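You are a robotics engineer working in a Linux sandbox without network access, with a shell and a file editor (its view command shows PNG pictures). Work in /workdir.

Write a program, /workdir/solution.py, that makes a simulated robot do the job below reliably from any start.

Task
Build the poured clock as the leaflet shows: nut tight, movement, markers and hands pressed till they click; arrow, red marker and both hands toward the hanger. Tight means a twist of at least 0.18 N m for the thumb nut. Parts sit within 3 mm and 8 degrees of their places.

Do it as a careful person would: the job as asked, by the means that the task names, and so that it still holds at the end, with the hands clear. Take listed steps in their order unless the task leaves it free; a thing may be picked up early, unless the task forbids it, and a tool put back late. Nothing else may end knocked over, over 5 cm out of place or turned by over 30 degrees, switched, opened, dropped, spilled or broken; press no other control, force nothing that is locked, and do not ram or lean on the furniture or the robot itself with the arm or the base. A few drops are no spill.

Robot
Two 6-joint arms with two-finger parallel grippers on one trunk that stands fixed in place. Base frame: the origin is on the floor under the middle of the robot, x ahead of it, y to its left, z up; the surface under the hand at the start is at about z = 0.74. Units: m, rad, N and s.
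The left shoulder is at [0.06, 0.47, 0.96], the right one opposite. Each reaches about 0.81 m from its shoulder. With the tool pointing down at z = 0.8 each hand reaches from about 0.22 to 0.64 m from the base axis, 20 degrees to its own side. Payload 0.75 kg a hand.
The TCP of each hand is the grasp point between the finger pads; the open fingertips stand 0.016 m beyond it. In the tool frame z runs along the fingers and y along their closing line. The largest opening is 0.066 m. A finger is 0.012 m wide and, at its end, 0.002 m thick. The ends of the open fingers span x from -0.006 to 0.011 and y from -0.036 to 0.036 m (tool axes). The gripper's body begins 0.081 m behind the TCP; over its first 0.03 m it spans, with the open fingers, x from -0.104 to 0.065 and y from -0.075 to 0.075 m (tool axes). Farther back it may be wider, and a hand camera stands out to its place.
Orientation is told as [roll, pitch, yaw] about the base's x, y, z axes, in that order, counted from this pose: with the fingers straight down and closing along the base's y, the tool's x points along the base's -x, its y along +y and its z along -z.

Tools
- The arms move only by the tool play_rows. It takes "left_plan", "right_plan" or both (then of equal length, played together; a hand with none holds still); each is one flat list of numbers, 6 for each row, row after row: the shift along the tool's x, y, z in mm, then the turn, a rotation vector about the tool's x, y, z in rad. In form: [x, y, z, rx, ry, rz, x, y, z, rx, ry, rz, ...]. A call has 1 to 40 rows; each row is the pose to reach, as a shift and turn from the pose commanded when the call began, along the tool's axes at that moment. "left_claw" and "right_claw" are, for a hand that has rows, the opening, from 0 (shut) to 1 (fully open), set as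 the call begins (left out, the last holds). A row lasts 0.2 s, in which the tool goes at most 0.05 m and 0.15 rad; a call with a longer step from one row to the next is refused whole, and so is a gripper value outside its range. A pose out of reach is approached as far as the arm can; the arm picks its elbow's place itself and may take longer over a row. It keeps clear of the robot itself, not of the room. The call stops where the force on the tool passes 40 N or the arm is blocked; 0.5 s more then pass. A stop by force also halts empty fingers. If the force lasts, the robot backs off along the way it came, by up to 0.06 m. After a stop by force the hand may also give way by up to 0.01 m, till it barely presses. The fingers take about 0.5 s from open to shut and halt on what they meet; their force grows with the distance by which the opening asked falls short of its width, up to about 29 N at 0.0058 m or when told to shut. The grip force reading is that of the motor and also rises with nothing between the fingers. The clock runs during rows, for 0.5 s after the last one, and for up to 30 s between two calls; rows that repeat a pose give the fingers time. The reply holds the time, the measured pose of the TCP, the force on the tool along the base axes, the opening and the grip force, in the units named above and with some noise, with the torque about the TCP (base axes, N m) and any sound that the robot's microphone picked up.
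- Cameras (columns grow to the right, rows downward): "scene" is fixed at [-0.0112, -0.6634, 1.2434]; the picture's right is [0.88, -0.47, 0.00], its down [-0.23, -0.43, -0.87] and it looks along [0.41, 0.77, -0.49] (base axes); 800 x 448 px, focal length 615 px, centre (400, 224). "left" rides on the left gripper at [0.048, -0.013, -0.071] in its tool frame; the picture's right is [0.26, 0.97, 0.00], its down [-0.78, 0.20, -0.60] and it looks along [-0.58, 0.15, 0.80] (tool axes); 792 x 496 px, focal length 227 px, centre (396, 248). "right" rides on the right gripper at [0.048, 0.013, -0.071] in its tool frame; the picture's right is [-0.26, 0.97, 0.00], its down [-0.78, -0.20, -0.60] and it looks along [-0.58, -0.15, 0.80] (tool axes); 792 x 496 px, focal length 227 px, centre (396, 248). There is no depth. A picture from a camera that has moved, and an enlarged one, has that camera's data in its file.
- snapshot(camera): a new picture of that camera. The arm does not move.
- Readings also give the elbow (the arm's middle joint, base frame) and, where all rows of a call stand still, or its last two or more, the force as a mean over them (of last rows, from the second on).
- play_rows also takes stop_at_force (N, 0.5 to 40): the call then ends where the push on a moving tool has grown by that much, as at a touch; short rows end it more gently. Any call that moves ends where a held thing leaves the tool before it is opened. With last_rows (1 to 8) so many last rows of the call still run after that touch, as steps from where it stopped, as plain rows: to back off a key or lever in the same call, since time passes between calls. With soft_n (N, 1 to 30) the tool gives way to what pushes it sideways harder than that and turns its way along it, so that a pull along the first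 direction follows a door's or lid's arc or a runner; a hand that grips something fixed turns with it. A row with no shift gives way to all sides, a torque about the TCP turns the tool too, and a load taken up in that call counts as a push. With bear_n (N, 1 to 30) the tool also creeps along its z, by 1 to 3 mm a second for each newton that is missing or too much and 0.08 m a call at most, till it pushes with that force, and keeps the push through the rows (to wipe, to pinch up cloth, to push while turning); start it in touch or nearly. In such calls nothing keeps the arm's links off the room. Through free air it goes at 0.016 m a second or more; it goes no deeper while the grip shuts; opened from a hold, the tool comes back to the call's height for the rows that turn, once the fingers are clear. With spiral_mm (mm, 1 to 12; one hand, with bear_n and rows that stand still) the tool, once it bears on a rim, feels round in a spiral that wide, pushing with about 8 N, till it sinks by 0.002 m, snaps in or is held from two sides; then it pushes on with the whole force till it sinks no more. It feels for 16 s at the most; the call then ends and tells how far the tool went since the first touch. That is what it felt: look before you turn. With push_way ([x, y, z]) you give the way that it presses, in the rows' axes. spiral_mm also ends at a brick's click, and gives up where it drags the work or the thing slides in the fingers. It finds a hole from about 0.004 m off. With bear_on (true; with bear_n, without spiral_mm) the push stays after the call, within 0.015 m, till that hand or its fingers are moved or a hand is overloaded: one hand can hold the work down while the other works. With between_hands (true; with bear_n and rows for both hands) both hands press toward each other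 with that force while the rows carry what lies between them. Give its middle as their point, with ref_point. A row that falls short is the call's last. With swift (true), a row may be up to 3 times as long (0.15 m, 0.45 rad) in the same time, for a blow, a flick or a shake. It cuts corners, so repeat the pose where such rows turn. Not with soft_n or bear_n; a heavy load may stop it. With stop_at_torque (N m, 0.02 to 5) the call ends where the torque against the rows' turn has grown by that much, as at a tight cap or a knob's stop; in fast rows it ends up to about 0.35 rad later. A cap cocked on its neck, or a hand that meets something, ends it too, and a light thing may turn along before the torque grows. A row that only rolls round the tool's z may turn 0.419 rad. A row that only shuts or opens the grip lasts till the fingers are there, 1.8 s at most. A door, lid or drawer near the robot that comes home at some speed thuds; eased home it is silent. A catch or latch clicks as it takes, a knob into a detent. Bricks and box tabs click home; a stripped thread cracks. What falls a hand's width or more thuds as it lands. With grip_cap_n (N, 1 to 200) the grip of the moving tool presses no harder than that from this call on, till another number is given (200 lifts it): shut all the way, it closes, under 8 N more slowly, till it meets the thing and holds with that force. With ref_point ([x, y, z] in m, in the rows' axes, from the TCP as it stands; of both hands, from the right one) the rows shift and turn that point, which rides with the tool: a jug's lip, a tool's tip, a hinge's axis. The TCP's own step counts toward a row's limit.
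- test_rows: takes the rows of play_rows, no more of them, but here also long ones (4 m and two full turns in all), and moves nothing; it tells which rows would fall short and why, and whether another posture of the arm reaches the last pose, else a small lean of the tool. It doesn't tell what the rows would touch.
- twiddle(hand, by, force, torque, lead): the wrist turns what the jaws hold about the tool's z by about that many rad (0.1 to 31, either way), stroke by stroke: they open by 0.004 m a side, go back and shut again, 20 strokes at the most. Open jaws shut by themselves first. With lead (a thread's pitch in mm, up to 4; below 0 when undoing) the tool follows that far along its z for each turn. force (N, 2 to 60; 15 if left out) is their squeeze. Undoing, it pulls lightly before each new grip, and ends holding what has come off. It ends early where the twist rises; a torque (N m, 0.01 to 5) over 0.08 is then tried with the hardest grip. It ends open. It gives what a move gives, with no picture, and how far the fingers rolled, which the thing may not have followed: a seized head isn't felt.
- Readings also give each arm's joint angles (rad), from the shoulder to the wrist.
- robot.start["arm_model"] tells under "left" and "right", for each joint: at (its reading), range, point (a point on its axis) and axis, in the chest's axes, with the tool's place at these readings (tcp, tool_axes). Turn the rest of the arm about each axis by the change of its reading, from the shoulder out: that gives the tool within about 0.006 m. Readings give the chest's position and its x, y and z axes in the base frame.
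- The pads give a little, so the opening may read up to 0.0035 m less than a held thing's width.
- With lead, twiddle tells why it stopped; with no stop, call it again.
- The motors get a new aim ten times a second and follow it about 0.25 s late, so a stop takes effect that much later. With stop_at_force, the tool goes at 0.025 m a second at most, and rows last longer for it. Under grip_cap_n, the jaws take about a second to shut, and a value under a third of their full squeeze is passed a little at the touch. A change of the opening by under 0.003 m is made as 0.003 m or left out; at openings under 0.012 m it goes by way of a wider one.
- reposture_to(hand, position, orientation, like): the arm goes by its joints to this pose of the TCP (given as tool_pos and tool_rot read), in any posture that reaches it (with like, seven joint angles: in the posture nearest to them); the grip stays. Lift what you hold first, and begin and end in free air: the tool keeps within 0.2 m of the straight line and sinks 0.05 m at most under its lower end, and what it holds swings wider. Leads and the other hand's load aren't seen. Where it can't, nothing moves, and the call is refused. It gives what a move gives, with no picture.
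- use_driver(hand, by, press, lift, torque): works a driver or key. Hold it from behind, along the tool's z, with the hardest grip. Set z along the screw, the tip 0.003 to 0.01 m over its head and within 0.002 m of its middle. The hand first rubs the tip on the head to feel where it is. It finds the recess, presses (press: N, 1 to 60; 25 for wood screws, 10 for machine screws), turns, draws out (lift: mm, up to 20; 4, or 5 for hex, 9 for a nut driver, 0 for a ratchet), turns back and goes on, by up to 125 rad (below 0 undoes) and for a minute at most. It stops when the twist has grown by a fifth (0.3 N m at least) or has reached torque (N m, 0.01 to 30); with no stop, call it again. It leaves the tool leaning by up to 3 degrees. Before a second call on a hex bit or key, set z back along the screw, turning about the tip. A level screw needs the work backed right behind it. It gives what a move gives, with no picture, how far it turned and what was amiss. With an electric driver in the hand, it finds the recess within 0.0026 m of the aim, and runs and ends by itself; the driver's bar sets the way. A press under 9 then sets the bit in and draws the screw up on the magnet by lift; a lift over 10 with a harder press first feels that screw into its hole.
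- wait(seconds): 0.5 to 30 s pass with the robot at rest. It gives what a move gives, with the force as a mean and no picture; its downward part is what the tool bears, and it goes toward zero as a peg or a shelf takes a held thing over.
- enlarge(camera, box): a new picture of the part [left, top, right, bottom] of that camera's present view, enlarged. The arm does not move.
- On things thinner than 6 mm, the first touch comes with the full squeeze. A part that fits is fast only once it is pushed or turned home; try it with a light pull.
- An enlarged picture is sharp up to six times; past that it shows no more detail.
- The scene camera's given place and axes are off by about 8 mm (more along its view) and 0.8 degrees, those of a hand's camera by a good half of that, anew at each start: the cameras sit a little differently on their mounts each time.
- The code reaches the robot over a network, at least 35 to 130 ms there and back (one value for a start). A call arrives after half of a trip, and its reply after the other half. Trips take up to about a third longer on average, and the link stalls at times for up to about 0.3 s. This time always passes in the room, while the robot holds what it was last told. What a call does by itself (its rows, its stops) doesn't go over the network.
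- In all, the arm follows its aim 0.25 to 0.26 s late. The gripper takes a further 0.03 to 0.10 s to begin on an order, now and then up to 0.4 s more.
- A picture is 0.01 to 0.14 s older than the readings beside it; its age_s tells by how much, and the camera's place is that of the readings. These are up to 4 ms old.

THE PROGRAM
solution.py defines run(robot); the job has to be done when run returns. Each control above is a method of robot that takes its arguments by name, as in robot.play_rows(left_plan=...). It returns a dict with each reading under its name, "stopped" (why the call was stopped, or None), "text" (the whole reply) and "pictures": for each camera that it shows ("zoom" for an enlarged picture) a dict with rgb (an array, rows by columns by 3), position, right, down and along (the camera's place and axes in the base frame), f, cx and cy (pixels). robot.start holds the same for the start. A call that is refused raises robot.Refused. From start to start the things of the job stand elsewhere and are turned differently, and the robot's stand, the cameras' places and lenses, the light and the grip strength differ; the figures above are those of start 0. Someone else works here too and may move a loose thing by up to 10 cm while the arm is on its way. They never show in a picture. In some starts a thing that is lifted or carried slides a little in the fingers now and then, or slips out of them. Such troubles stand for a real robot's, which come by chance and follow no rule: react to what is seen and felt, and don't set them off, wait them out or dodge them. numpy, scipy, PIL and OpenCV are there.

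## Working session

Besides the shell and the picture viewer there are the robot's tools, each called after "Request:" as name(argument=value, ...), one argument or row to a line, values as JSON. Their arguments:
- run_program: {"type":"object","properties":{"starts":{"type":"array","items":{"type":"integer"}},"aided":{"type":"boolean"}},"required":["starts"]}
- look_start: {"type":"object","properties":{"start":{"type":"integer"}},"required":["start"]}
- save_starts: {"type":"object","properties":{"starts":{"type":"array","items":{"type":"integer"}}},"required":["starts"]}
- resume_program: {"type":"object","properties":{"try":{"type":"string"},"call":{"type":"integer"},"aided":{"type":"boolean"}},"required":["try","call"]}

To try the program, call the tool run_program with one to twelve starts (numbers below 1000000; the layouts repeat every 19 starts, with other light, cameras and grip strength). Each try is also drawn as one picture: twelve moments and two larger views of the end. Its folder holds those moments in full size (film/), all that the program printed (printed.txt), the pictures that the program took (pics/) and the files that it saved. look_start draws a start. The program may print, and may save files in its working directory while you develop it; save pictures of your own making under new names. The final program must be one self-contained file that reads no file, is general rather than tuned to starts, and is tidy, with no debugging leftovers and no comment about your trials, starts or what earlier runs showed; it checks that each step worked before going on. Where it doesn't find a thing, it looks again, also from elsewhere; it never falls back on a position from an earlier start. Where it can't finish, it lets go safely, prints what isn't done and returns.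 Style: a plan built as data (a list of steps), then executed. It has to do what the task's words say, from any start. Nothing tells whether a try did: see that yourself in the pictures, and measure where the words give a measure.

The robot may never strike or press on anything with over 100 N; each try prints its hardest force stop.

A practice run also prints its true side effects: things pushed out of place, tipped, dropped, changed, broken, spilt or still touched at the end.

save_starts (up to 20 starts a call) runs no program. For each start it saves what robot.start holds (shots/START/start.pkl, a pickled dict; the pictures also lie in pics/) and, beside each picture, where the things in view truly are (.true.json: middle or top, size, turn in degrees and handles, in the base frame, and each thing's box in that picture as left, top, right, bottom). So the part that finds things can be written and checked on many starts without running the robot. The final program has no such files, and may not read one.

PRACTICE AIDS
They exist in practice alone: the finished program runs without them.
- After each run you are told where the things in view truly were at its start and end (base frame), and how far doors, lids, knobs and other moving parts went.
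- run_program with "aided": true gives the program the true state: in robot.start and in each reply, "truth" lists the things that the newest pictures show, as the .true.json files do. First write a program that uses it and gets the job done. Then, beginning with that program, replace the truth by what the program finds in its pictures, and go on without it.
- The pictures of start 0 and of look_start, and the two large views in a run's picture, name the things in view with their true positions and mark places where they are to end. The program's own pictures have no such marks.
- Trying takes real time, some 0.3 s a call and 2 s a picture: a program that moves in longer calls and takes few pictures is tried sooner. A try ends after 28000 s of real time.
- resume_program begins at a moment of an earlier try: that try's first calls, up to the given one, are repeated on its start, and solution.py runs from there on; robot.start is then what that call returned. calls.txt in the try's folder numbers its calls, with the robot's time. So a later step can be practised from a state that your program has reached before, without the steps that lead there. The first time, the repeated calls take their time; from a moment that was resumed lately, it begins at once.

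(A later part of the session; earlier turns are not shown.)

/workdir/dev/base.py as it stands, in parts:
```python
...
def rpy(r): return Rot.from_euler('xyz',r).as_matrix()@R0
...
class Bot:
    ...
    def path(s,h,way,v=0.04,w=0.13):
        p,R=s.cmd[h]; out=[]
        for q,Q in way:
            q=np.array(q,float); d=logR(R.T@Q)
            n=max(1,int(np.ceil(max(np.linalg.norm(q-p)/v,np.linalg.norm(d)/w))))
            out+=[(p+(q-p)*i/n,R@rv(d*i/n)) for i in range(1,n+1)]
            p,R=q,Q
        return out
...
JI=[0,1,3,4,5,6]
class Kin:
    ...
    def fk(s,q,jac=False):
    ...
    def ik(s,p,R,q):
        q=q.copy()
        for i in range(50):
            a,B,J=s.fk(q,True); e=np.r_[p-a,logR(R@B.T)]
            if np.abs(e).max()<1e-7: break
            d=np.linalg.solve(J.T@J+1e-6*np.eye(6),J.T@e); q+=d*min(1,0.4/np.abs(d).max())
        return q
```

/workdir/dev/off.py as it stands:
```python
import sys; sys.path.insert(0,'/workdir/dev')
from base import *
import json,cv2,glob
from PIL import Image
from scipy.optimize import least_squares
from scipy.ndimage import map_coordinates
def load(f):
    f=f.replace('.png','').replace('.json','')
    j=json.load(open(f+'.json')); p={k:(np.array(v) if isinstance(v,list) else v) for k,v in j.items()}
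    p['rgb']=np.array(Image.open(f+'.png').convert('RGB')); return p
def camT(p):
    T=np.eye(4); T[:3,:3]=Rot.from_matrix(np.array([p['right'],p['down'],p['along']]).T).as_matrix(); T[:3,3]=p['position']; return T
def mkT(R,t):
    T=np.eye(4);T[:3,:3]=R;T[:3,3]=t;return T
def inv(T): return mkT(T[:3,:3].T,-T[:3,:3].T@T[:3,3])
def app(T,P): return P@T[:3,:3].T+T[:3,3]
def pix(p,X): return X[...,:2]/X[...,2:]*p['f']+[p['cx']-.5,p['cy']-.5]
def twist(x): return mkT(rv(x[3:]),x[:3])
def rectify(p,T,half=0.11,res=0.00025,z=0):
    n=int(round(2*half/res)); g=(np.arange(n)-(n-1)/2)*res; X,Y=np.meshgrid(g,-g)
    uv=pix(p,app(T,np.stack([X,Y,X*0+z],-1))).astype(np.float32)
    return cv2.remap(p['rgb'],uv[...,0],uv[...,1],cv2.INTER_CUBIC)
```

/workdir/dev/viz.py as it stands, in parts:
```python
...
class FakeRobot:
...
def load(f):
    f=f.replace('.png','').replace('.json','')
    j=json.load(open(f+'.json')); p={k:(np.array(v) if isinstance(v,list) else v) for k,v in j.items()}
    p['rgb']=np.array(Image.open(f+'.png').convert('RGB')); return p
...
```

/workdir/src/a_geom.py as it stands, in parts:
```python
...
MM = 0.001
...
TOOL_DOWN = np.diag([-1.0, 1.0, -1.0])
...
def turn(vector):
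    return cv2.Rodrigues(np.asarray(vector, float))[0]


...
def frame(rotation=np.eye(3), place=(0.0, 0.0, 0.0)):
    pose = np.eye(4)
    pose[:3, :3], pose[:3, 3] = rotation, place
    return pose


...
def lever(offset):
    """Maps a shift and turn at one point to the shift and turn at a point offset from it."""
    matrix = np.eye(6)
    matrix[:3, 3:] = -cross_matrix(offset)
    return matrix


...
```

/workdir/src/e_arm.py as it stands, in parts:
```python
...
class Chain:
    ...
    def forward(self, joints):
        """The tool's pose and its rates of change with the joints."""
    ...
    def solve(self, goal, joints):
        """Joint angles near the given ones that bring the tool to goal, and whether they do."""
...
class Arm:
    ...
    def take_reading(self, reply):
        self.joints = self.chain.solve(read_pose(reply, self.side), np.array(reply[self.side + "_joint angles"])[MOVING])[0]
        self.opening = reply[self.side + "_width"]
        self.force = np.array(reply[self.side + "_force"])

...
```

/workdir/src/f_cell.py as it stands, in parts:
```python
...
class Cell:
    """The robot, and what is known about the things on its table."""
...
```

```bash
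cd /workdir && cat dev/e6.py dev/e5.py; cat runs/008*/printed.txt | cut -c1-200 | head -120
```

```text
def run(robot):
    b=Bot(robot)
    for h in ('left','right'): b.cmd[h]=(b.cmd[h][0],R0.copy())
    def zoom(h,P,size):
        p=b.call('snapshot',camera=h)['pictures'][h]
        for Q,s in zip(P,size):
            u=proj(p,Q); b.call('enlarge',camera=h,box=[int(x) for x in (max(0,u[0]-s),max(0,u[1]-s*.625),min(792,u[0]+s),min(496,u[1]+s*.625))])
    b.go('right',[0.40,-0.15,0.86],R0)
    b.go('right',[0.385,-0.15,0.80],rpy([0,-0.6,0])); zoom('right',[[0.40,-0.15,0.75]],[130])
    b.go('right',[0.455,-0.235,0.795],rpy([0,-0.6,0])); zoom('right',[[0.47,-0.235,0.75]],[130])
    b.go('right',[0.47,-0.14,0.795],rpy([0,-0.6,0])); zoom('right',[[0.47,-0.14,0.75]],[130])
    b.go('right',[0.48,-0.24,0.82],rpy([0,0,0]))
    b.go('right',[0.485,-0.265,0.795],rpy([0,-0.6,1.57])); zoom('right',[[0.475,-0.24,0.75]],[130])
    b.go('left',[0.29,0.25,0.9],rpy([0,0,1.57]))
    b.go('left',[0.29,0.28,0.79],rpy([0,-0.8,1.57])); zoom('left',[[0.291,0.356,0.77]],[80])
    b.go('left',[0.4,0.22,0.88],rpy([0,0,1.2]))
    b.go('left',[0.53,0.29,0.80],rpy([0,-0.9,1.57])); zoom('left',[[0.53,0.39,0.785]],[80])
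    b.go('left',[0.4,0.2,0.88],rpy([0,0,0]))
    b.go('left',[0.42,0.115,0.80],rpy([0,-0.3,0])); zoom('left',[[0.43,0.12,0.755]],[130])
    b.save()
def run(robot):
    b=Bot(robot); K={h:Kin(robot.start['arm_model'][h]) for h in b.cmd}; Q={}
    for h,p in (('right',[0.33,-0.05,0.82]),('left',[0.40,0.2,0.82])):
        b.call('reposture_to',hand=h,position=p,orientation=[0,0,0]); b.cmd[h]=(np.array(p),R0)
        Q[h]=K[h].ik(*b.cmd[h],np.array(b.last[h+'_joint angles'])[JI])
    def to(d,n=1):
        k={}
        for h in K:
            P=K[h].fk(Q[h]+d*.001*np.array([1,-1,1,1,-1,1])); k[h+'_plan']=b.rows(h,[P]*n); b.cmd[h]=P
        b.call('play_rows',**k)
    for d in list(range(-60,1,30))+list(range(3,40,3))+list(range(36,-30,-3))+list(range(-24,40,6)): to(d)
    for i in range(4): b.call('wait',seconds=1)
    for d in (0,40,0,40,0,40,0,40): to(d)
    for d in (0,40,0,40,0,40,0,40): to(d,4)
    b.save()
```

```bash
cd /workdir && ls runs/008_start0; cat an7.py | head -40; ls pics
```

```text
calls.txt
film
film.png
log.pkl
pics
printed.txt
solution.py
import sys; sys.path.insert(0,'dev')
from off import *
d=sorted(glob.glob('runs/*'))[-1]; L=pickle.load(open(d+'/log.pkl','rb')); st=pickle.load(open('shots/0/start.pkl','rb'))
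W=Image.new('RGB',(1500,900),'white'); from PIL import ImageDraw; dr=ImageDraw.Draw(W)
for a,h in enumerate(('left','right')):
    K=Kin(st['arm_model'][h]); E=[];T=[];C=[]
    for n,k,r,cmd in L[2:]:
        q=K.ik(np.array(r[h+'_tool_pos']),rpy(r[h+'_tool_rot']),np.array(r[h+'_joint angles'])[JI]); c=K.ik(*cmd[h],q); J=K.fk(q,True)[2]
        E.append(c-q);C.append(c);T.append(J.T@np.r_[r[h+'_force'],r[h+'_ft_torque']])
    E,T,C=map(np.array,(E,T,C))
    for j in range(6):
        k=np.polyfit(E[:,j],T[:,j],1); print(h,j,k,np.std(T[:,j]-np.polyval(k,E[:,j])))
        x0,y0=(j%3)*500+10,(a*2+j//3)*225+112
        dr.line([x0,y0,x0+480,y0],fill='gray')
        for g in (-20,-10,10,20): dr.line([x0,y0-g*3,x0+480,y0-g*3],fill=(230,230,230))
        pts=[(x0+i*6.5,y0-3000*e) for i,e in enumerate(E[:,j])]; dr.line(pts,fill='red'); [dr.ellipse([x-1,y-1,x+1,y+1],fill='red') for x,y in pts]
        dr.line([(x0+i*6.5,y0-1500*(c-C[2,j])) for i,c in enumerate(C[:,j])],fill='blue'); dr.text((x0,y0-100),f'{h} j{j+1}',fill='black')
W.save('pics/m.png')
all_left_0.png
all_left_1.png
all_right_0.png
all_right_1.png
all_scene_0.png
all_scene_1.png
errL0.pkl
m.png
m2.png
tr4.pkl
```

```bash
cd /workdir && sed -i "s#d=sorted(glob.glob('runs/\*'))\[-1\]#d='runs/008_start0'#" an7.py && python3 an7.py
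```

```text
left 0 [-22.125    0.0021] 0.22833986677938364
left 1 [24.6617  0.928 ] 0.3206253261166259
left 2 [-238.0683   -1.6029] 1.0015450251876712
left 3 [-29.8093  -0.0316] 0.14422230117810816
left 4 [178.3193  -0.2667] 1.3052521395919592
left 5 [-16.5562   0.0292] 0.07855327128931168
right 0 [-32.6452  -0.0315] 0.26789870975919006
right 1 [9.5069 0.5367] 0.3731237991765132
right 2 [-232.5774   -2.3798] 1.4768904734686075
right 3 [-31.432   -0.0139] 0.13519352597864348
right 4 [164.082   -0.2933] 1.4231082826618822
right 5 [-12.8113  -0.0039] 0.060457783688046635
```

View /workdir/pics/m.png

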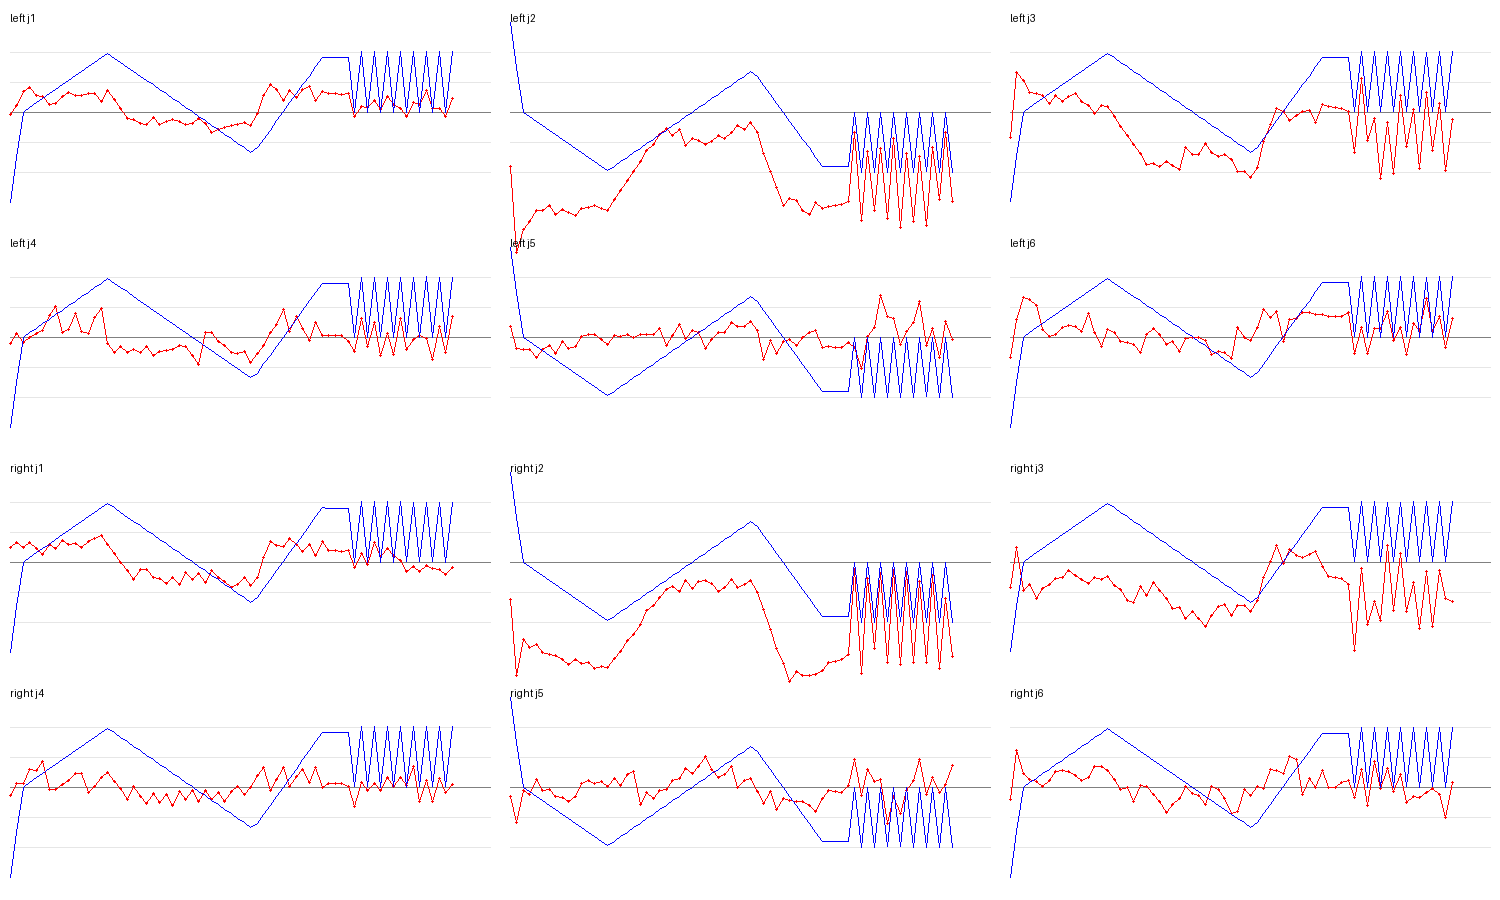

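```bash
cd /workdir && cat > t1.py <<'E'
exec(open('dev/viz.py').read())
L=pickle.load(open('runs/013_start0/log.pkl','rb'))
r=FakeRobot(0); cell=Cell(r); arm=cell.left
cmd=None; E=[];T=[];T2=[]
for n,name,a,rep in L:
    if name=='reposture_to' and a['hand']=='left':
        cmd=frame(Rotation.from_euler('xyz',a['orientation']).as_matrix()@TOOL_DOWN,a['position'])
    if name=='play_rows' and 'left_plan' in a and cmd is not None:
        row=np.array(a['left_plan'][-6:]); cmd=cmd@frame(turn(row[3:]),row[:3]*MM)
    if 'left_tool_pos' in rep and cmd is not None and (name=='play_rows' and 'left_plan' in a) and n<60 and n not in (26,27,28,50):
        arm.take_reading(rep); c=arm.chain.solve(cmd,arm.joints)[0]
        J=arm.chain.forward(arm.joints)[1]; w=np.r_[rep['left_force'],rep['left_ft_torque']]
        E.append(c-arm.joints);T.append(J.T@w)
        print(n,np.round(E[-1]*1e3,1),np.round(T[-1],2),rep['left_ft_torque'],rep.get('left_mean force'), np.round(arm.joints,2))
E,T=np.array(E),np.array(T)
X=np.c_[E,np.ones(len(E))]
for j in range(6):
    k=np.linalg.lstsq(X,T[:,j],rcond=None)[0]; print(j+1,np.round(k,1),np.std(T[:,j]-X@k).round(2),np.std(T[:,j]).round(2))
E
python3 t1.py
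```

```text
4 [  1.8  -9.1 -19.    0.7   1.4  -0.1] [0.29 0.86 2.78 0.13 1.5  0.08] [0.04, -0.09, 0.08] None [ 0.13  0.14  1.49  0.    1.52 -0.05]
6 [  4.6  -3.  -32.7  -1.6  14.1   5.8] [-0.33  0.57  2.75 -0.17  1.75 -0.09] [-0.04, -0.05, -0.09] None [ 0.15  0.21  1.39 -0.    1.53 -0.04]
8 [ 7.1 -9.   4.1 -4.9 -7.8  6.3] [-0.29 -1.6  -1.68 -0.16 -0.39 -0.05] [-0.02, 0.11, -0.05] None [ 0.21  0.33  1.69 -0.05  1.09 -0.04]
10 [ -5.5 -23.6  -5.1   1.7   2.    5. ] [ 0.2   0.31 -2.22 -0.04 -1.53 -0.1 ] [0.0, 0.09, -0.1] None [ 0.2   0.2   1.89 -0.04  1.01  1.6 ]
12 [  4.8  -8.1 -17.8  -1.4   1.4  -8.5] [-0.04  0.49  2.62  0.13  1.65  0.11] [0.04, 0.09, 0.12] None [ 0.32  0.31  1.73 -0.05  1.07 -1.43]
14 [ -3.9 -20.   -3.1  -8.   -0.4  15.4] [ 0.12  0.25 -1.15 -0.03 -0.74 -0.06] [0.0, -0.13, -0.05] None [ 0.19 -0.17  2.34  0.04  0.42 -0.04]
16 [  3.8   5.2 -39.   -0.1   7.5  -2.4] [-0.54  1.34  3.79 -0.14  2.84  0.08] [-0.02, -0.09, 0.08] None [ 0.77  0.59  0.98 -0.05  1.53  0.07]
18 [  0.8 -28.9  -2.7   1.9  -3.8  -8.1] [-0.12 -0.58 -3.21 -0.12 -2.34  0.07] [0.1, 0.04, 0.08] None [ 0.87  0.43  1.21 -0.05  1.47  0.07]
20 [ -6.2 -31.9  -0.5  -0.5  -1.    4.4] [-0.14 -0.18 -2.94 -0.13 -2.29 -0.08] [0.07, 0.1, -0.08] None [ 0.85  0.4   1.22 -0.04  1.49  0.96]
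22 [ -6.7 -13.    9.7  -0.4  -9.8  -5.3] [ 0.4  -1.7  -1.44  0.18 -0.33  0.1 ] [0.05, 0.05, 0.1] None [ 0.75  0.57  1.47 -0.05  1.07 -0.  ]
24 [ -7.2 -11.1   5.1   3.8  -9.7  -4.1] [ 0.31 -1.04 -1.03  0.12 -0.29  0.05] [0.07, 0.07, 0.05] None [ 0.75  0.66  1.51 -0.05  0.94 -0.  ]
25 [-6.3 -7.9  2.3  3.7 -9.8  4. ] [ 0.11 -1.13 -0.26 -0.16  0.26 -0.17] [0.1, 0.05, -0.17] None [ 0.75  0.7   1.52 -0.05  0.88 -0.  ]
29 [  4.7 -33.5 -20.2   0.    4.2   7.4] [-0.27  2.22  1.46 -0.06  0.18 -0.05] [-0.08, -0.01, -0.05] None [ 0.85  0.62  1.52 -0.05  0.96  0.35]
30 [  7.   -9.4 -23.4  -2.3   7.7  -1.8] [-0.36  1.36  3.56  0.04  2.32  0.09] [-0.07, 0.02, 0.09] None [ 0.96  0.58  1.21 -0.04  1.32  0.07]
32 [-3.2 -2.2 -6.1  1.7 -4.2 -5.4] [ 0.11 -0.32 -1.99  0.23 -1.15  0.15] [-0.1, -0.06, 0.14] None [ 0.34 -0.38  2.21 -0.05  1.26  0.03]
34 [ 13.4   4.    5.3   0.5 -13.9   8.4] [-0.08 -0.81 -1.24  0.04 -0.16  0.07] [0.04, 0.09, 0.07] None [ 0.93 -0.29  2.44 -0.04  0.95  0.02]
36 [ -5.2 -14.1 -10.6  -0.   -1.2  10.9] [ 0.18  0.72  2.88  0.05  1.72 -0.08] [-0.03, -0.07, -0.08] None [ 0.87  0.42  1.55 -0.05  1.13  0.06]
38 [-13.9 -26.1   4.4   0.2  -1.3 -12.7] [ 0.08 -0.16 -2.49  0.01 -1.7   0.09] [-0.07, -0.14, 0.09] None [ 0.8  -0.06  1.91 -0.04  1.25  0.06]
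40 [ -0.1  -6.7  -0.7   4.5   1.9 -10.6] [ 0.03 -1.06 -1.53  0.15 -0.42  0.14] [0.04, 0.07, 0.14] None [ 1.17  0.05  2.09 -0.05  0.96  0.05]
42 [ -1.5   4.9 -24.4   2.1   0.9   0.2] [0.27 0.74 2.66 0.26 1.2  0.05] [-0.02, -0.09, 0.05] None [ 0.4  -0.13  2.28 -0.05  0.94  0.03]
44 [ 5.6 -4.8 -1.5  1.8  4.2  0. ] [-0.02 -0.76 -0.96 -0.02 -0.18  0.01] [0.04, 0.07, 0.01] None [ 0.49  0.02  2.44 -0.05  0.65  0.75]
46 [-6.9 -0.3  4.9 -5.5 -8.8 -0.7] [ 0.36 -0.97 -1.45  0.18 -0.48  0.05] [0.01, 0.04, 0.05] None [ 0.49  0.15  2.46 -0.04  0.49  0.73]
47 [ -1.4  -0.4   0.5 -11.   -2.1  10.6] [ 0.32 -1.17 -1.38  0.28 -0.39  0.16] [0.02, 0.08, 0.16] None [ 0.48  0.22  2.48 -0.04  0.41  0.73]
48 [  3.4  -3.2 -12.4   6.7  -2.3  -5.6] [-0.18  0.06  1.75 -0.07  0.88 -0.05] [-0.06, -0.01, -0.05] None [ 0.49  0.22  2.46 -0.06  0.41  0.75]
49 [ -6.8 -20.1   0.    3.4   4.8  -5.8] [ 0.12  0.46 -1.54  0.08 -0.86  0.04] [0.03, 0.08, 0.04] None [ 0.49  0.22  2.48 -0.05  0.4   0.73]
51 [ -3.7 -27.  -19.2   6.4  13.6  -3.5] [-0.04  1.44  1.63  0.    0.43 -0.02] [-0.04, 0.0, -0.02] None [ 0.48  0.11  2.47 -0.05  0.51  0.73]
52 [  4.  -15.    4.3   0.7  -2.    1.1] [-0.46 -0.78 -0.33 -0.25  0.11 -0.11] [0.08, 0.06, -0.11] None [ 1.    0.7   1.43 -0.04  0.98  1.52]
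54 [  5.6 -10.2   1.6  -3.2   0.1   5.9] [-0.14 -1.18 -1.14 -0.1  -0.35 -0.07] [0.05, 0.08, -0.07] None [ 1.    0.71  1.44 -0.05  0.94  1.52]
55 [  7.8 -15.6 -11.6  -2.6  -4.3   8.6] [-0.31  0.62  2.47 -0.09  1.63 -0.05] [0.09, 0.06, -0.05] None [ 1.    0.72  1.43 -0.06  0.95  1.53]
56 [  6.6 -39.1   6.4   0.6  -6.7   5.7] [-0.28  0.03 -3.01 -0.14 -2.12 -0.05] [0.04, 0.11, -0.05] None [ 1.    0.72  1.44 -0.06  0.94  1.53]
57 [ -3.6 -38.3  -2.    1.3  -2.8   0. ] [ 0.52  1.74 -1.07  0.2  -1.45  0.08] [-0.07, -0.08, 0.08] None [ 1.    0.71  1.45 -0.06  0.94  1.53]
58 [ -2.8 -15.1 -21.2  -2.1   4.8  10.2] [ 0.5   1.2   2.72  0.2   1.47 -0.04] [-0.08, -0.02, -0.05] None [ 1.    0.71  1.44 -0.06  0.94  1.53]
59 [  7.6  -7.5 -11.8  -1.5   1.5   4.7] [-0.51 -0.18 -0.32 -0.22 -0.09 -0.01] [0.12, 0.0, 0.0] None [ 1.    0.72  1.43 -0.06  0.92  1.54]
1 [-34.7   3.1  -0.8   0.8 -10.    6.7   0. ] 0.2 0.29
2 [-10.3 -44.4 -79.5  19.4 -17.6  13.7  -1.2] 0.41 1.0
3 [  -0.6   26.6 -161.6   52.5  -53.9   39.    -0.9] 1.03 2.13
4 [-11.1   2.8  -2.7  -9.4  -4.8  -5.    0. ] 0.12 0.15
5 [ 10.2  41.5 -77.9  15.8 -21.2  20.1  -0. ] 0.69 1.33
6 [  0.7   0.6  -1.5 -13.   -2.7 -11.3   0. ] 0.06 0.09
```

```bash
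cd /workdir && cat > t2.py <<'E'
import sys; sys.path.insert(0,'dev')
from off import *
np.set_printoptions(precision=2,suppress=True,linewidth=170)
d='runs/008_start0'; L=pickle.load(open(d+'/log.pkl','rb')); st=pickle.load(open('shots/0/start.pkl','rb'))
for a,h in enumerate(('left','right')):
    K=Kin(st['arm_model'][h]); E=[];F=[];C=[];Q=[];N=[];JJ=[]
    for n,k,r,cmd in L[2:]:
        q=K.ik(np.array(r[h+'_tool_pos']),rpy(r[h+'_tool_rot']),np.array(r[h+'_joint angles'])[JI]); c=K.ik(*cmd[h],q); J=K.fk(q,True)[2]
        E.append(c-q);C.append(c);Q.append(q);F.append(np.r_[r[h+'_force'],r[h+'_ft_torque']]);N.append(n);JJ.append(J)
    E,F,C,Q=map(np.array,(E,F,C,Q)); J=JJ[20]
    # invert F = pinv(Jp^T) tau assuming only joints 1-3 carry torque
    tau=np.array([np.linalg.solve(np.linalg.pinv(J[:3].T)[:,:3],f[:3]) for f,J in zip(F,JJ)])
    if h=='right':
      for i in range(len(E)): print(N[i][:4],'dc',np.round((C[i]-C[i-1])[:3]*1e3),'dq',np.round((Q[i]-Q[i-1])[:3]*1e3,1),'c-q',np.round(E[i,:3]*1e3,1),'tau/K',np.round(-tau[i]/[43,265,227]*1e3,1),'diff',np.round((-tau[i]/[43,265,227]-E[i,:3])*1e3,1), F[i,3:])
E
python3 t2.py
```

```text
play dc [-100.  100. -100.] dq [-106.7   80.7 -104.6] c-q [  4.9 -12.4  -8.4] tau/K [ 13.2  -0.2 -18.9] diff [  8.3  12.1 -10.4] [ 0.15  0.01 -0.11]
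play dc [ 30. -30.  30.] dq [28.2 -4.5 16.7] c-q [  6.7 -37.8   4.9] tau/K [ 6.4 -2.8 20.9] diff [-0.3 35.  16. ] [-0.13  0.02  0.08]
play dc [ 30. -30.  30.] dq [ 31.9 -42.1  44.4] c-q [  4.8 -25.7  -9.5] tau/K [ 8.7 -3.1 19.2] diff [ 3.9 22.6 28.7] [-0.12 -0.01  0.08]
play dc [ 3. -3.  3.] dq [ 1.2 -0.3  1. ] c-q [  6.6 -28.4  -7.5] tau/K [ 4.9 -2.7 15.1] diff [-1.7 25.7 22.6] [-0.09 -0.01  0.09]
play dc [ 3. -3.  3.] dq [ 5.2 -3.9  7.7] c-q [  4.4 -27.5 -12.2] tau/K [ 8.5 -3.1 19.1] diff [ 4.2 24.4 31.2] [-0.09  0.01  0.06]
play dc [ 3. -3.  3.] dq [ 4.8 -0.5 -0.3] c-q [  2.6 -30.   -8.9] tau/K [ 6.6 -4.7  7.7] diff [ 4.  25.3 16.6] [ 0.07 -0.1   0.06]
play dc [ 3. -3.  3.] dq [-0.2 -2.2  1.5] c-q [  5.8 -30.8  -7.4] tau/K [ 1.1 -3.5 18.6] diff [-4.7 27.3 26.1] [-0.11  0.03 -0.02]
play dc [ 3. -3.  3.] dq [ 4.4 -2.7  1.2] c-q [  4.4 -31.1  -5.7] tau/K [ 6.2 -2.5 19.6] diff [ 1.8 28.6 25.3] [-0.05  0.01  0.12]
play dc [ 3. -3.  3.] dq [ 0.2 -1.5  2.4] c-q [  7.2 -32.7  -5.1] tau/K [11.9 -1.9 19.4] diff [ 4.7 30.8 24.4] [-0.08  0.01  0.07]
play dc [ 3. -3.  3.] dq [ 4.3 -1.4  0.7] c-q [  5.9 -34.3  -2.7] tau/K [20.2 -4.7 16.5] diff [14.3 29.6 19.2] [-0.1   0.    0.07]
play dc [ 3. -3.  3.] dq [ 2.6 -4.8  4.8] c-q [  6.3 -32.5  -4.5] tau/K [ 3.7 -2.6 17.7] diff [-2.6 29.9 22.2] [-0.11  0.03  0.13]
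play dc [ 3. -3.  3.] dq [ 4.3 -1.6  4.5] c-q [  4.9 -34.   -6. ] tau/K [ 3.  -2.4 18.2] diff [-1.9 31.6 24.2] [-0.12  0.    0.13]
play dc [ 3. -3.  3.] dq [ 1.2 -3.5  4.1] c-q [  6.7 -33.5  -7.1] tau/K [-1.2 -4.3 17.5] diff [-7.9 29.1 24.5] [-0.12  0.01  0.03]
play dc [ 3. -3.  3.] dq [ 1.9 -1.   1.1] c-q [  7.8 -35.5  -5.1] tau/K [ 4.9 -2.7 16.9] diff [-2.9 32.8 22. ] [-0.02  0.    0.07]
play dc [ 3. -3.  3.] dq [ 2.  -3.5  3.6] c-q [  8.8 -35.   -5.7] tau/K [ 4.6 -2.  19.9] diff [-4.2 33.  25.6] [-0.11 -0.02  0.1 ]
play dc [ 3. -3.  3.] dq [ 5.9 -2.7  2.1] c-q [  6.  -35.3  -4.8] tau/K [15.4 -4.9 15. ] diff [ 9.4 30.4 19.9] [ 0.02 -0.03  0.13]
play dc [-3.  3. -3.] dq [-0.  -0.2 -0.1] c-q [  3.  -32.1  -7.8] tau/K [19.2 -3.1 15.1] diff [16.3 28.9 22.8] [-0.03 -0.05  0.04]
play dc [-3.  3. -3.] dq [ 0.3  0.6 -1.5] c-q [ -0.3 -29.7  -9.2] tau/K [-15.5  -4.8   2.9] diff [-15.2  24.9  12.1] [ 0.06 -0.1  -0.02]
play dc [-3.  3. -3.] dq [-0.4 -0.5  0.5] c-q [ -3.  -26.2 -12.8] tau/K [-7.3 -4.7  1.1] diff [-4.3 21.5 13.9] [ 0.   -0.07 -0.06]
play dc [-3.  3. -3.] dq [-0.   0.9 -2.3] c-q [ -5.9 -24.2 -13.5] tau/K [-8.1 -5.  -6.9] diff [-2.2 19.2  6.6] [ 0.11 -0.02 -0.09]
play dc [-3.  3. -3.] dq [-6.4 -0.5 -8.3] c-q [ -2.6 -20.7  -8.2] tau/K [ -7.2  -3.2 -13.9] diff [-4.6 17.5 -5.7] [ 0.08 -0.06 -0.06]
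play dc [-3.  3. -3.] dq [-2.9 -1.4 -0.1] c-q [ -2.6 -16.3 -11.1] tau/K [ -9.5   0.3 -13.9] diff [-6.8 16.6 -2.8] [-0.03 -0.04 -0.08]
play dc [-3.  3. -3.] dq [-0.5  1.2 -7.3] c-q [ -5.1 -14.5  -6.8] tau/K [-5.1  0.7 -9.3] diff [ 0.1 15.2 -2.5] [ 0.    0.02 -0.05]
play dc [-3.  3. -3.] dq [-2.5  0.2 -0.3] c-q [ -5.6 -11.7  -9.5] tau/K [-0.9  1.  -7.7] diff [ 4.6 12.7  1.8] [ 0.04  0.04 -0.1 ]
play dc [-3.  3. -3.] dq [-1.4  0.4 -0.3] c-q [ -7.2  -9.1 -12.1] tau/K [ -2.6   0.2 -16.7] diff [ 4.6  9.3 -4.6] [ 0.08  0.02 -0.09]
play dc [-3.  3. -3.] dq [-5.2  2.2  0.5] c-q [ -5.1  -8.3 -15.6] tau/K [  4.6   0.9 -13.8] diff [9.7 9.1 1.8] [ 0.02  0.04 -0.08]
play dc [-3.  3. -3.] dq [-0.7  4.4 -3.4] c-q [ -7.3  -9.7 -15.2] tau/K [-14.6  -1.  -17.3] diff [-7.3  8.7 -2.1] [ 0.08  0.01 -0.12]
play dc [-3.  3. -3.] dq [-6.8 -0.4  0.7] c-q [ -3.5  -6.3 -18.8] tau/K [  5.1   0.5 -16.9] diff [8.6 6.8 1.9] [ 0.03  0.03 -0.1 ]
play dc [-3.  3. -3.] dq [-0.8  5.5 -5.4] c-q [ -5.8  -8.8 -16.4] tau/K [-13.1   0.5 -18. ] diff [-7.3  9.3 -1.6] [ 0.12 -0.03 -0.09]
play dc [-3.  3. -3.] dq [-4.9  0.5 -0.6] c-q [ -3.9  -6.4 -18.8] tau/K [ -5.2   2.2 -12.4] diff [-1.3  8.5  6.3] [ 0.01  0.05 -0.11]
play dc [-3.  3. -3.] dq [-0.2  2.8 -0.3] c-q [ -6.7  -6.2 -21.5] tau/K [ -8.6   1.3 -17. ] diff [-1.9  7.4  4.5] [ 0.08 -0.01 -0.02]
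play dc [-3.  3. -3.] dq [-6.8  4.1 -6.5] c-q [ -2.8  -7.2 -18. ] tau/K [ -2.7   0.8 -14.8] diff [0.2 8.1 3.2] [ 0.05 -0.08 -0.08]
play dc [-3.  3. -3.] dq [-0.6  5.5 -6.1] c-q [ -5.3  -9.7 -14.9] tau/K [-11.5  -0.6 -17.5] diff [-6.2  9.2 -2.6] [ 0.1   0.   -0.04]
play dc [-3.  3. -3.] dq [-1.9  1.7 -3.6] c-q [ -6.4  -8.4 -14.3] tau/K [-14.1   0.3 -14.9] diff [-7.7  8.7 -0.6] [ 0.05  0.02 -0.09]
play dc [-3.  3. -3.] dq [-1.   0.4  0.4] c-q [ -8.4  -5.8 -17.7] tau/K [ -7.    1.1 -15.7] diff [1.4 6.9 2. ] [ 0.09  0.   -0.12]
play dc [-3.  3. -3.] dq [-3.9  5.6 -6.2] c-q [ -7.5  -8.5 -14.5] tau/K [-12.5  -0.8 -17.9] diff [-5.   7.7 -3.4] [ 0.1   0.02 -0.06]
play dc [-3.  3. -3.] dq [-5.4  1.9 -2.9] c-q [ -5.1  -7.4 -14.6] tau/K [ 1.6 -0.7 -9.8] diff [6.7 6.7 4.8] [ 0.03 -0.11 -0.07]
play dc [-3.  3. -3.] dq [-0.3  1.8 -1. ] c-q [ -7.8  -6.2 -16.6] tau/K [ -1.3  -0.7 -17. ] diff [ 6.5  5.5 -0.4] [ 0.12  0.01 -0.02]
play dc [ 3. -3.  3.] dq [ 0.3  0.9 -0.8] c-q [ -5.  -10.  -12.8] tau/K [ -5.1   0.7 -17.1] diff [-0.1 10.7 -4.3] [ 0.09 -0.05  0.02]
play dc [ 6. -6.  6.] dq [-0.7 -0.3 -1.6] c-q [  1.7 -15.8  -5.2] tau/K [ 12.3   0.7 -14.3] diff [10.6 16.5 -9.1] [-0.05  0.    0.08]
play dc [ 6. -6.  6.] dq [1.  0.6 0.7] c-q [  6.7 -22.4   0.1] tau/K [12.6  2.4 13.7] diff [ 5.9 24.8 13.6] [-0.13  0.04  0.05]
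play dc [ 6. -6.  6.] dq [7.3 0.5 0.5] c-q [  5.4 -28.9   5.6] tau/K [ 0.9 -0.  12.2] diff [-4.5 28.9  6.7] [-0.07 -0.01  0.09]
play dc [ 6. -6.  6.] dq [ 6.2 -1.3 12. ] c-q [  5.2 -33.7  -0.4] tau/K [ 4.8 -1.7 18.6] diff [-0.4 31.9 19. ] [-0.09  0.    0.13]
play dc [ 6. -6.  6.] dq [3.2 0.1 1.6] c-q [  7.9 -39.8   4. ] tau/K [12.3 -4.  17.9] diff [ 4.3 35.8 13.9] [-0.1   0.    0.11]
play dc [ 6. -6.  6.] dq [ 8.2 -9.2  7.8] c-q [  5.7 -36.6   2.2] tau/K [ 6.4 -3.2 19.3] diff [ 0.7 33.4 17.1] [-0.11  0.05  0.07]
play dc [ 6. -6.  6.] dq [ 8.1 -4.9  6.6] c-q [  3.6 -37.8   1.6] tau/K [14.1 -1.8 20.1] diff [10.5 36.  18.4] [-0.1  0.   0.1]
play dc [ 6. -6.  6.] dq [ 3.7 -6.   5.2] c-q [  5.9 -37.8   2.4] tau/K [ 1.2 -3.7 19. ] diff [-4.7 34.1 16.6] [-0.06  0.01  0.06]
play dc [ 6. -6.  6.] dq [ 9.6 -6.3  5. ] c-q [  2.3 -37.5   3.4] tau/K [19.5 -3.6 17.3] diff [17.3 34.  13.9] [-0.11  0.01  0.09]
play dc [ 6. -6.  6.] dq [ 1.4 -7.4 11.1] c-q [  6.8 -36.2  -1.6] tau/K [ 4.5 -3.4 17.6] diff [-2.3 32.8 19.2] [-0.08 -0.01  0.08]
wait dc [-0.  0. -0.] dq [ 2.8 -2.5  3.2] c-q [  4.  -33.6  -4.9] tau/K [13.8 -2.9 14.2] diff [ 9.8 30.7 19.1] [-0.08  0.05  0.03]
wait dc [-0.  0. -0.] dq [ 0.2 -0.5  0.2] c-q [  3.8 -33.1  -5.1] tau/K [15.5 -2.6 14.4] diff [11.7 30.6 19.5] [-0.08  0.09  0.08]
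wait dc [ 0.  0. -0.] dq [ 0.4 -0.6  0.4] c-q [  3.5 -32.5  -5.5] tau/K [15.3 -2.7 13.6] diff [11.8 29.9 19.1] [-0.07  0.08  0.02]
wait dc [-0.  0. -0.] dq [-0.2 -1.7  2.1] c-q [  3.7 -30.8  -7.6] tau/K [ 5.6 -4.4 12.3] diff [ 1.9 26.4 19.9] [-0.09  0.05  0.04]
play dc [-36.  36. -36.] dq [-30.4   7.6 -14.1] c-q [ -1.9  -2.4 -29.5] tau/K [ -1.5   2.4 -14.8] diff [ 0.4  4.7 14.7] [ 0.14  0.   -0.09]
play dc [ 40. -40.  40.] dq [35.3 -5.2 12.7] c-q [  2.8 -37.2  -2.2] tau/K [ 2.6 -4.6 18.9] diff [-0.2 32.6 21. ] [-0.15 -0.04  0.16]
play dc [-40.  40. -40.] dq [-36.4   8.4 -21.2] c-q [ -0.8  -5.6 -21. ] tau/K [ 12.1   1.  -16.2] diff [12.9  6.7  4.8] [ 0.1   0.05 -0.08]
play dc [ 40. -40.  40.] dq [ 32.7 -16.9  32.2] c-q [  6.5 -28.7 -13.2] tau/K [-2.2 -3.  19. ] diff [-8.7 25.7 32.1] [-0.08  0.01  0.06]
play dc [-40.  40. -40.] dq [-35.4  15.1 -33.8] c-q [  1.8  -3.9 -19.3] tau/K [ -3.9  -0.4 -18.7] diff [-5.8  3.4  0.6] [ 0.11  0.   -0.08]
play dc [ 40. -40.  40.] dq [ 37.4 -10.3  15. ] c-q [  4.5 -33.6   5.6] tau/K [-5.2 -2.4 16.9] diff [-9.7 31.2 11.3] [-0.11 -0.06  0.05]
play dc [-40.  40. -40.] dq [-37.8   9.3 -18.1] c-q [  2.3  -2.9 -16.3] tau/K [  1.5   0.8 -18.9] diff [-0.9  3.7 -2.6] [ 0.09 -0.01 -0.11]
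play dc [ 40. -40.  40.] dq [41.9 -8.6 20.7] c-q [  0.5 -34.2   3. ] tau/K [-1.  -2.9 19.3] diff [-1.5 31.3 16.3] [-0.17  0.01  0.1 ]
play dc [-40.  40. -40.] dq [-36.3   9.4 -20.6] c-q [ -3.2  -3.6 -16.4] tau/K [ -8.3   0.2 -17.1] diff [-5.   3.8 -0.7] [ 0.11 -0.02 -0.09]
play dc [ 40. -40.  40.] dq [ 38.3 -10.2  30.5] c-q [ -1.5 -33.4  -6.9] tau/K [ 1.5 -3.7 20.2] diff [ 3.  29.7 27.1] [-0.06  0.03  0.09]
play dc [-40.  40. -40.] dq [-38.4  13.1 -24.9] c-q [ -3.1  -6.4 -22.1] tau/K [-17.3   0.6 -18.4] diff [-14.2   7.    3.7] [ 0.11 -0.05 -0.09]
play dc [ 40. -40.  40.] dq [ 38. -13.  21.] c-q [ -1.1 -33.5  -3.1] tau/K [ 9.2 -3.8 13.2] diff [10.3 29.7 16.2] [-0.11  0.03  0.09]
play dc [-40.  40. -40.] dq [-39.   11.  -21.4] c-q [ -2.1  -4.5 -21.6] tau/K [-16.7   0.8 -17.3] diff [-14.6   5.2   4.3] [ 0.09 -0.02 -0.08]
play dc [ 40. -40.  40.] dq [40.5 -9.1 21.2] c-q [ -2.6 -35.4  -2.8] tau/K [ 5.8 -3.  19.1] diff [ 8.4 32.4 21.9] [-0.12  0.02  0.12]
play dc [-40.  40. -40.] dq [-38.3  16.7 -30.7] c-q [ -4.3 -12.1 -12.1] tau/K [ -5.7   1.1 -17.2] diff [-1.4 13.2 -5.1] [ 0.12  0.01 -0.12]
play dc [ 40. -40.  40.] dq [ 37.5 -20.5  40.9] c-q [ -1.8 -31.7 -13. ] tau/K [ 9.  -5.7 15. ] diff [10.7 26.  28. ] [-0.15  0.01  0.14]
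```

```bash
cd /workdir && cat > t1.py <<'E'
exec(open('dev/viz.py').read())
from scipy.optimize import least_squares
def data(run,n0,side='left'):
    L=pickle.load(open(f'runs/{run}/log.pkl','rb'))
    r=FakeRobot(n0); cell=Cell(r); arm=getattr(cell,side); cmd=None; out=[]
    for n,name,a,rep in L:
        path=[]
        if name=='reposture_to' and a['hand']==side:
            cmd=frame(Rotation.from_euler('xyz',a['orientation']).as_matrix()@TOOL_DOWN,a['position']); path=[cmd]
        if name=='play_rows' and side+'_plan' in a and cmd is not None:
            path=[cmd@frame(turn(row[3:]),row[:3]*MM) for row in np.reshape(a[side+'_plan'],(-1,6))]; cmd=path[-1]
        if path:
            q0=arm.joints.copy(); cs=[]; c=q0
            for p in path: c=arm.chain.solve(p,c)[0]; cs.append(c)
            arm.take_reading(rep)
            if 'bear_n' in a or rep['stopped']: break
            out.append((q0,np.array(cs),arm.joints.copy()))
    return arm,out
def levers(arm,q):
    pose,J=arm.chain.forward(q)
    wrist=(lever(-0.2*pose[:3,2])@J)[2]; tip=J[2]
    return wrist,tip
for run,n0 in (('013_start0',0),('011_start0',0),('010_start0',0),('013_start8',8),('013_start10',10)):
    arm,D=data(run,n0)
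    rows=[]
    for q0,cs,q in D:
        prev=cs[-3] if len(cs)>2 else q0+[0,-.015,-.008,0,0,0]
        d=cs[-1]-prev
        rows.append((cs[-1]-q,np.where(np.abs(d)>[.02,.04,.03,.015,.015,.02],np.sign(d),0),*levers(arm,q)))
    E,S,W,T=map(np.array,zip(*rows))
    print(run,len(E))
    for j in range(6):
        m=S[:,j]!=0
        if m.sum()<4: continue
        X=np.c_[S[m,j],np.ones(m.sum())]; k=np.linalg.lstsq(X,E[m,j]*1e3,rcond=None)[0]; s=f'  j{j+1} n={m.sum()} band,const {k.round(1)} rms {np.std(E[m,j]*1e3-X@k):.1f}'
        if j in (1,2):
            X=np.c_[S[m,j],W[m,j]]; k=np.linalg.lstsq(X,E[m,j]*1e3,rcond=None)[0]; s+=f' | band,lever {k.round(1)} rms {np.std(E[m,j]*1e3-X@k):.1f}'
            X=np.c_[S[m,j],W[m,j],np.ones(m.sum())]; k=np.linalg.lstsq(X,E[m,j]*1e3,rcond=None)[0]; s+=f' | band,lever,const {k.round(1)} rms {np.std(E[m,j]*1e3-X@k):.1f}'
        print(s)
E
python3 t1.py
```

```text
013_start0 38
  j1 n=11 band,const [4.6 0.4] rms 4.9
  j2 n=16 band,const [  9.3 -14.3] rms 8.2 | band,lever [ 9.7 39.6] rms 6.8 | band,lever,const [ 9.7 42.3  1.1] rms 6.8
  j3 n=14 band,const [ 12.2 -12.2] rms 6.7 | band,lever [11.5 46. ] rms 6.5 | band,lever,const [11.5 43.6 -0.7] rms 6.5
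  j5 n=24 band,const [4.4 0.1] rms 5.6
  j6 n=10 band,const [5.9 1.9] rms 3.6
011_start0 37
  j1 n=5 band,const [ 3.1 -0.5] rms 5.2
  j2 n=13 band,const [ 14.1 -17.2] rms 5.9 | band,lever [14.  42.4] rms 4.5 | band,lever,const [14.  35.1 -3.1] rms 4.5
  j3 n=9 band,const [11.2 -5.8] rms 5.6 | band,lever [10.4 23.9] rms 5.6 | band,lever,const [10.7 15.4 -2.1] rms 5.5
  j5 n=18 band,const [ 5.5 -0. ] rms 4.0
  j6 n=5 band,const [6.6 2.6] rms 2.7
010_start0 24
  j1 n=8 band,const [ 4.1 -2.3] rms 6.7
  j2 n=13 band,const [  9.9 -16.4] rms 6.7 | band,lever [10.4 40.2] rms 5.6 | band,lever,const [10.4 37.9 -1. ] rms 5.5
  j3 n=12 band,const [10.4 -8.7] rms 7.9 | band,lever [10.2 33.4] rms 7.4 | band,lever,const [  9.7 104.4  19.6] rms 6.9
  j5 n=14 band,const [ 5.3 -1.8] rms 5.9
  j6 n=9 band,const [ 7.  -1.6] rms 6.2
013_start8 9
  j1 n=7 band,const [ 2.3 -0.4] rms 2.0
  j2 n=4 band,const [  7.5 -12.2] rms 0.4 | band,lever [ 8.7 29.4] rms 1.3 | band,lever,const [  7.  -10.3 -16.5] rms 0.3
  j3 n=5 band,const [ 10.1 -14.5] rms 2.1 | band,lever [10.1 48.5] rms 2.1 | band,lever,const [   11.1 -4431.2 -1340.3] rms 1.9
  j5 n=4 band,const [1.7 2.3] rms 1.5
013_start10 8
  j1 n=7 band,const [ 1.8 -1.4] rms 1.5
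```

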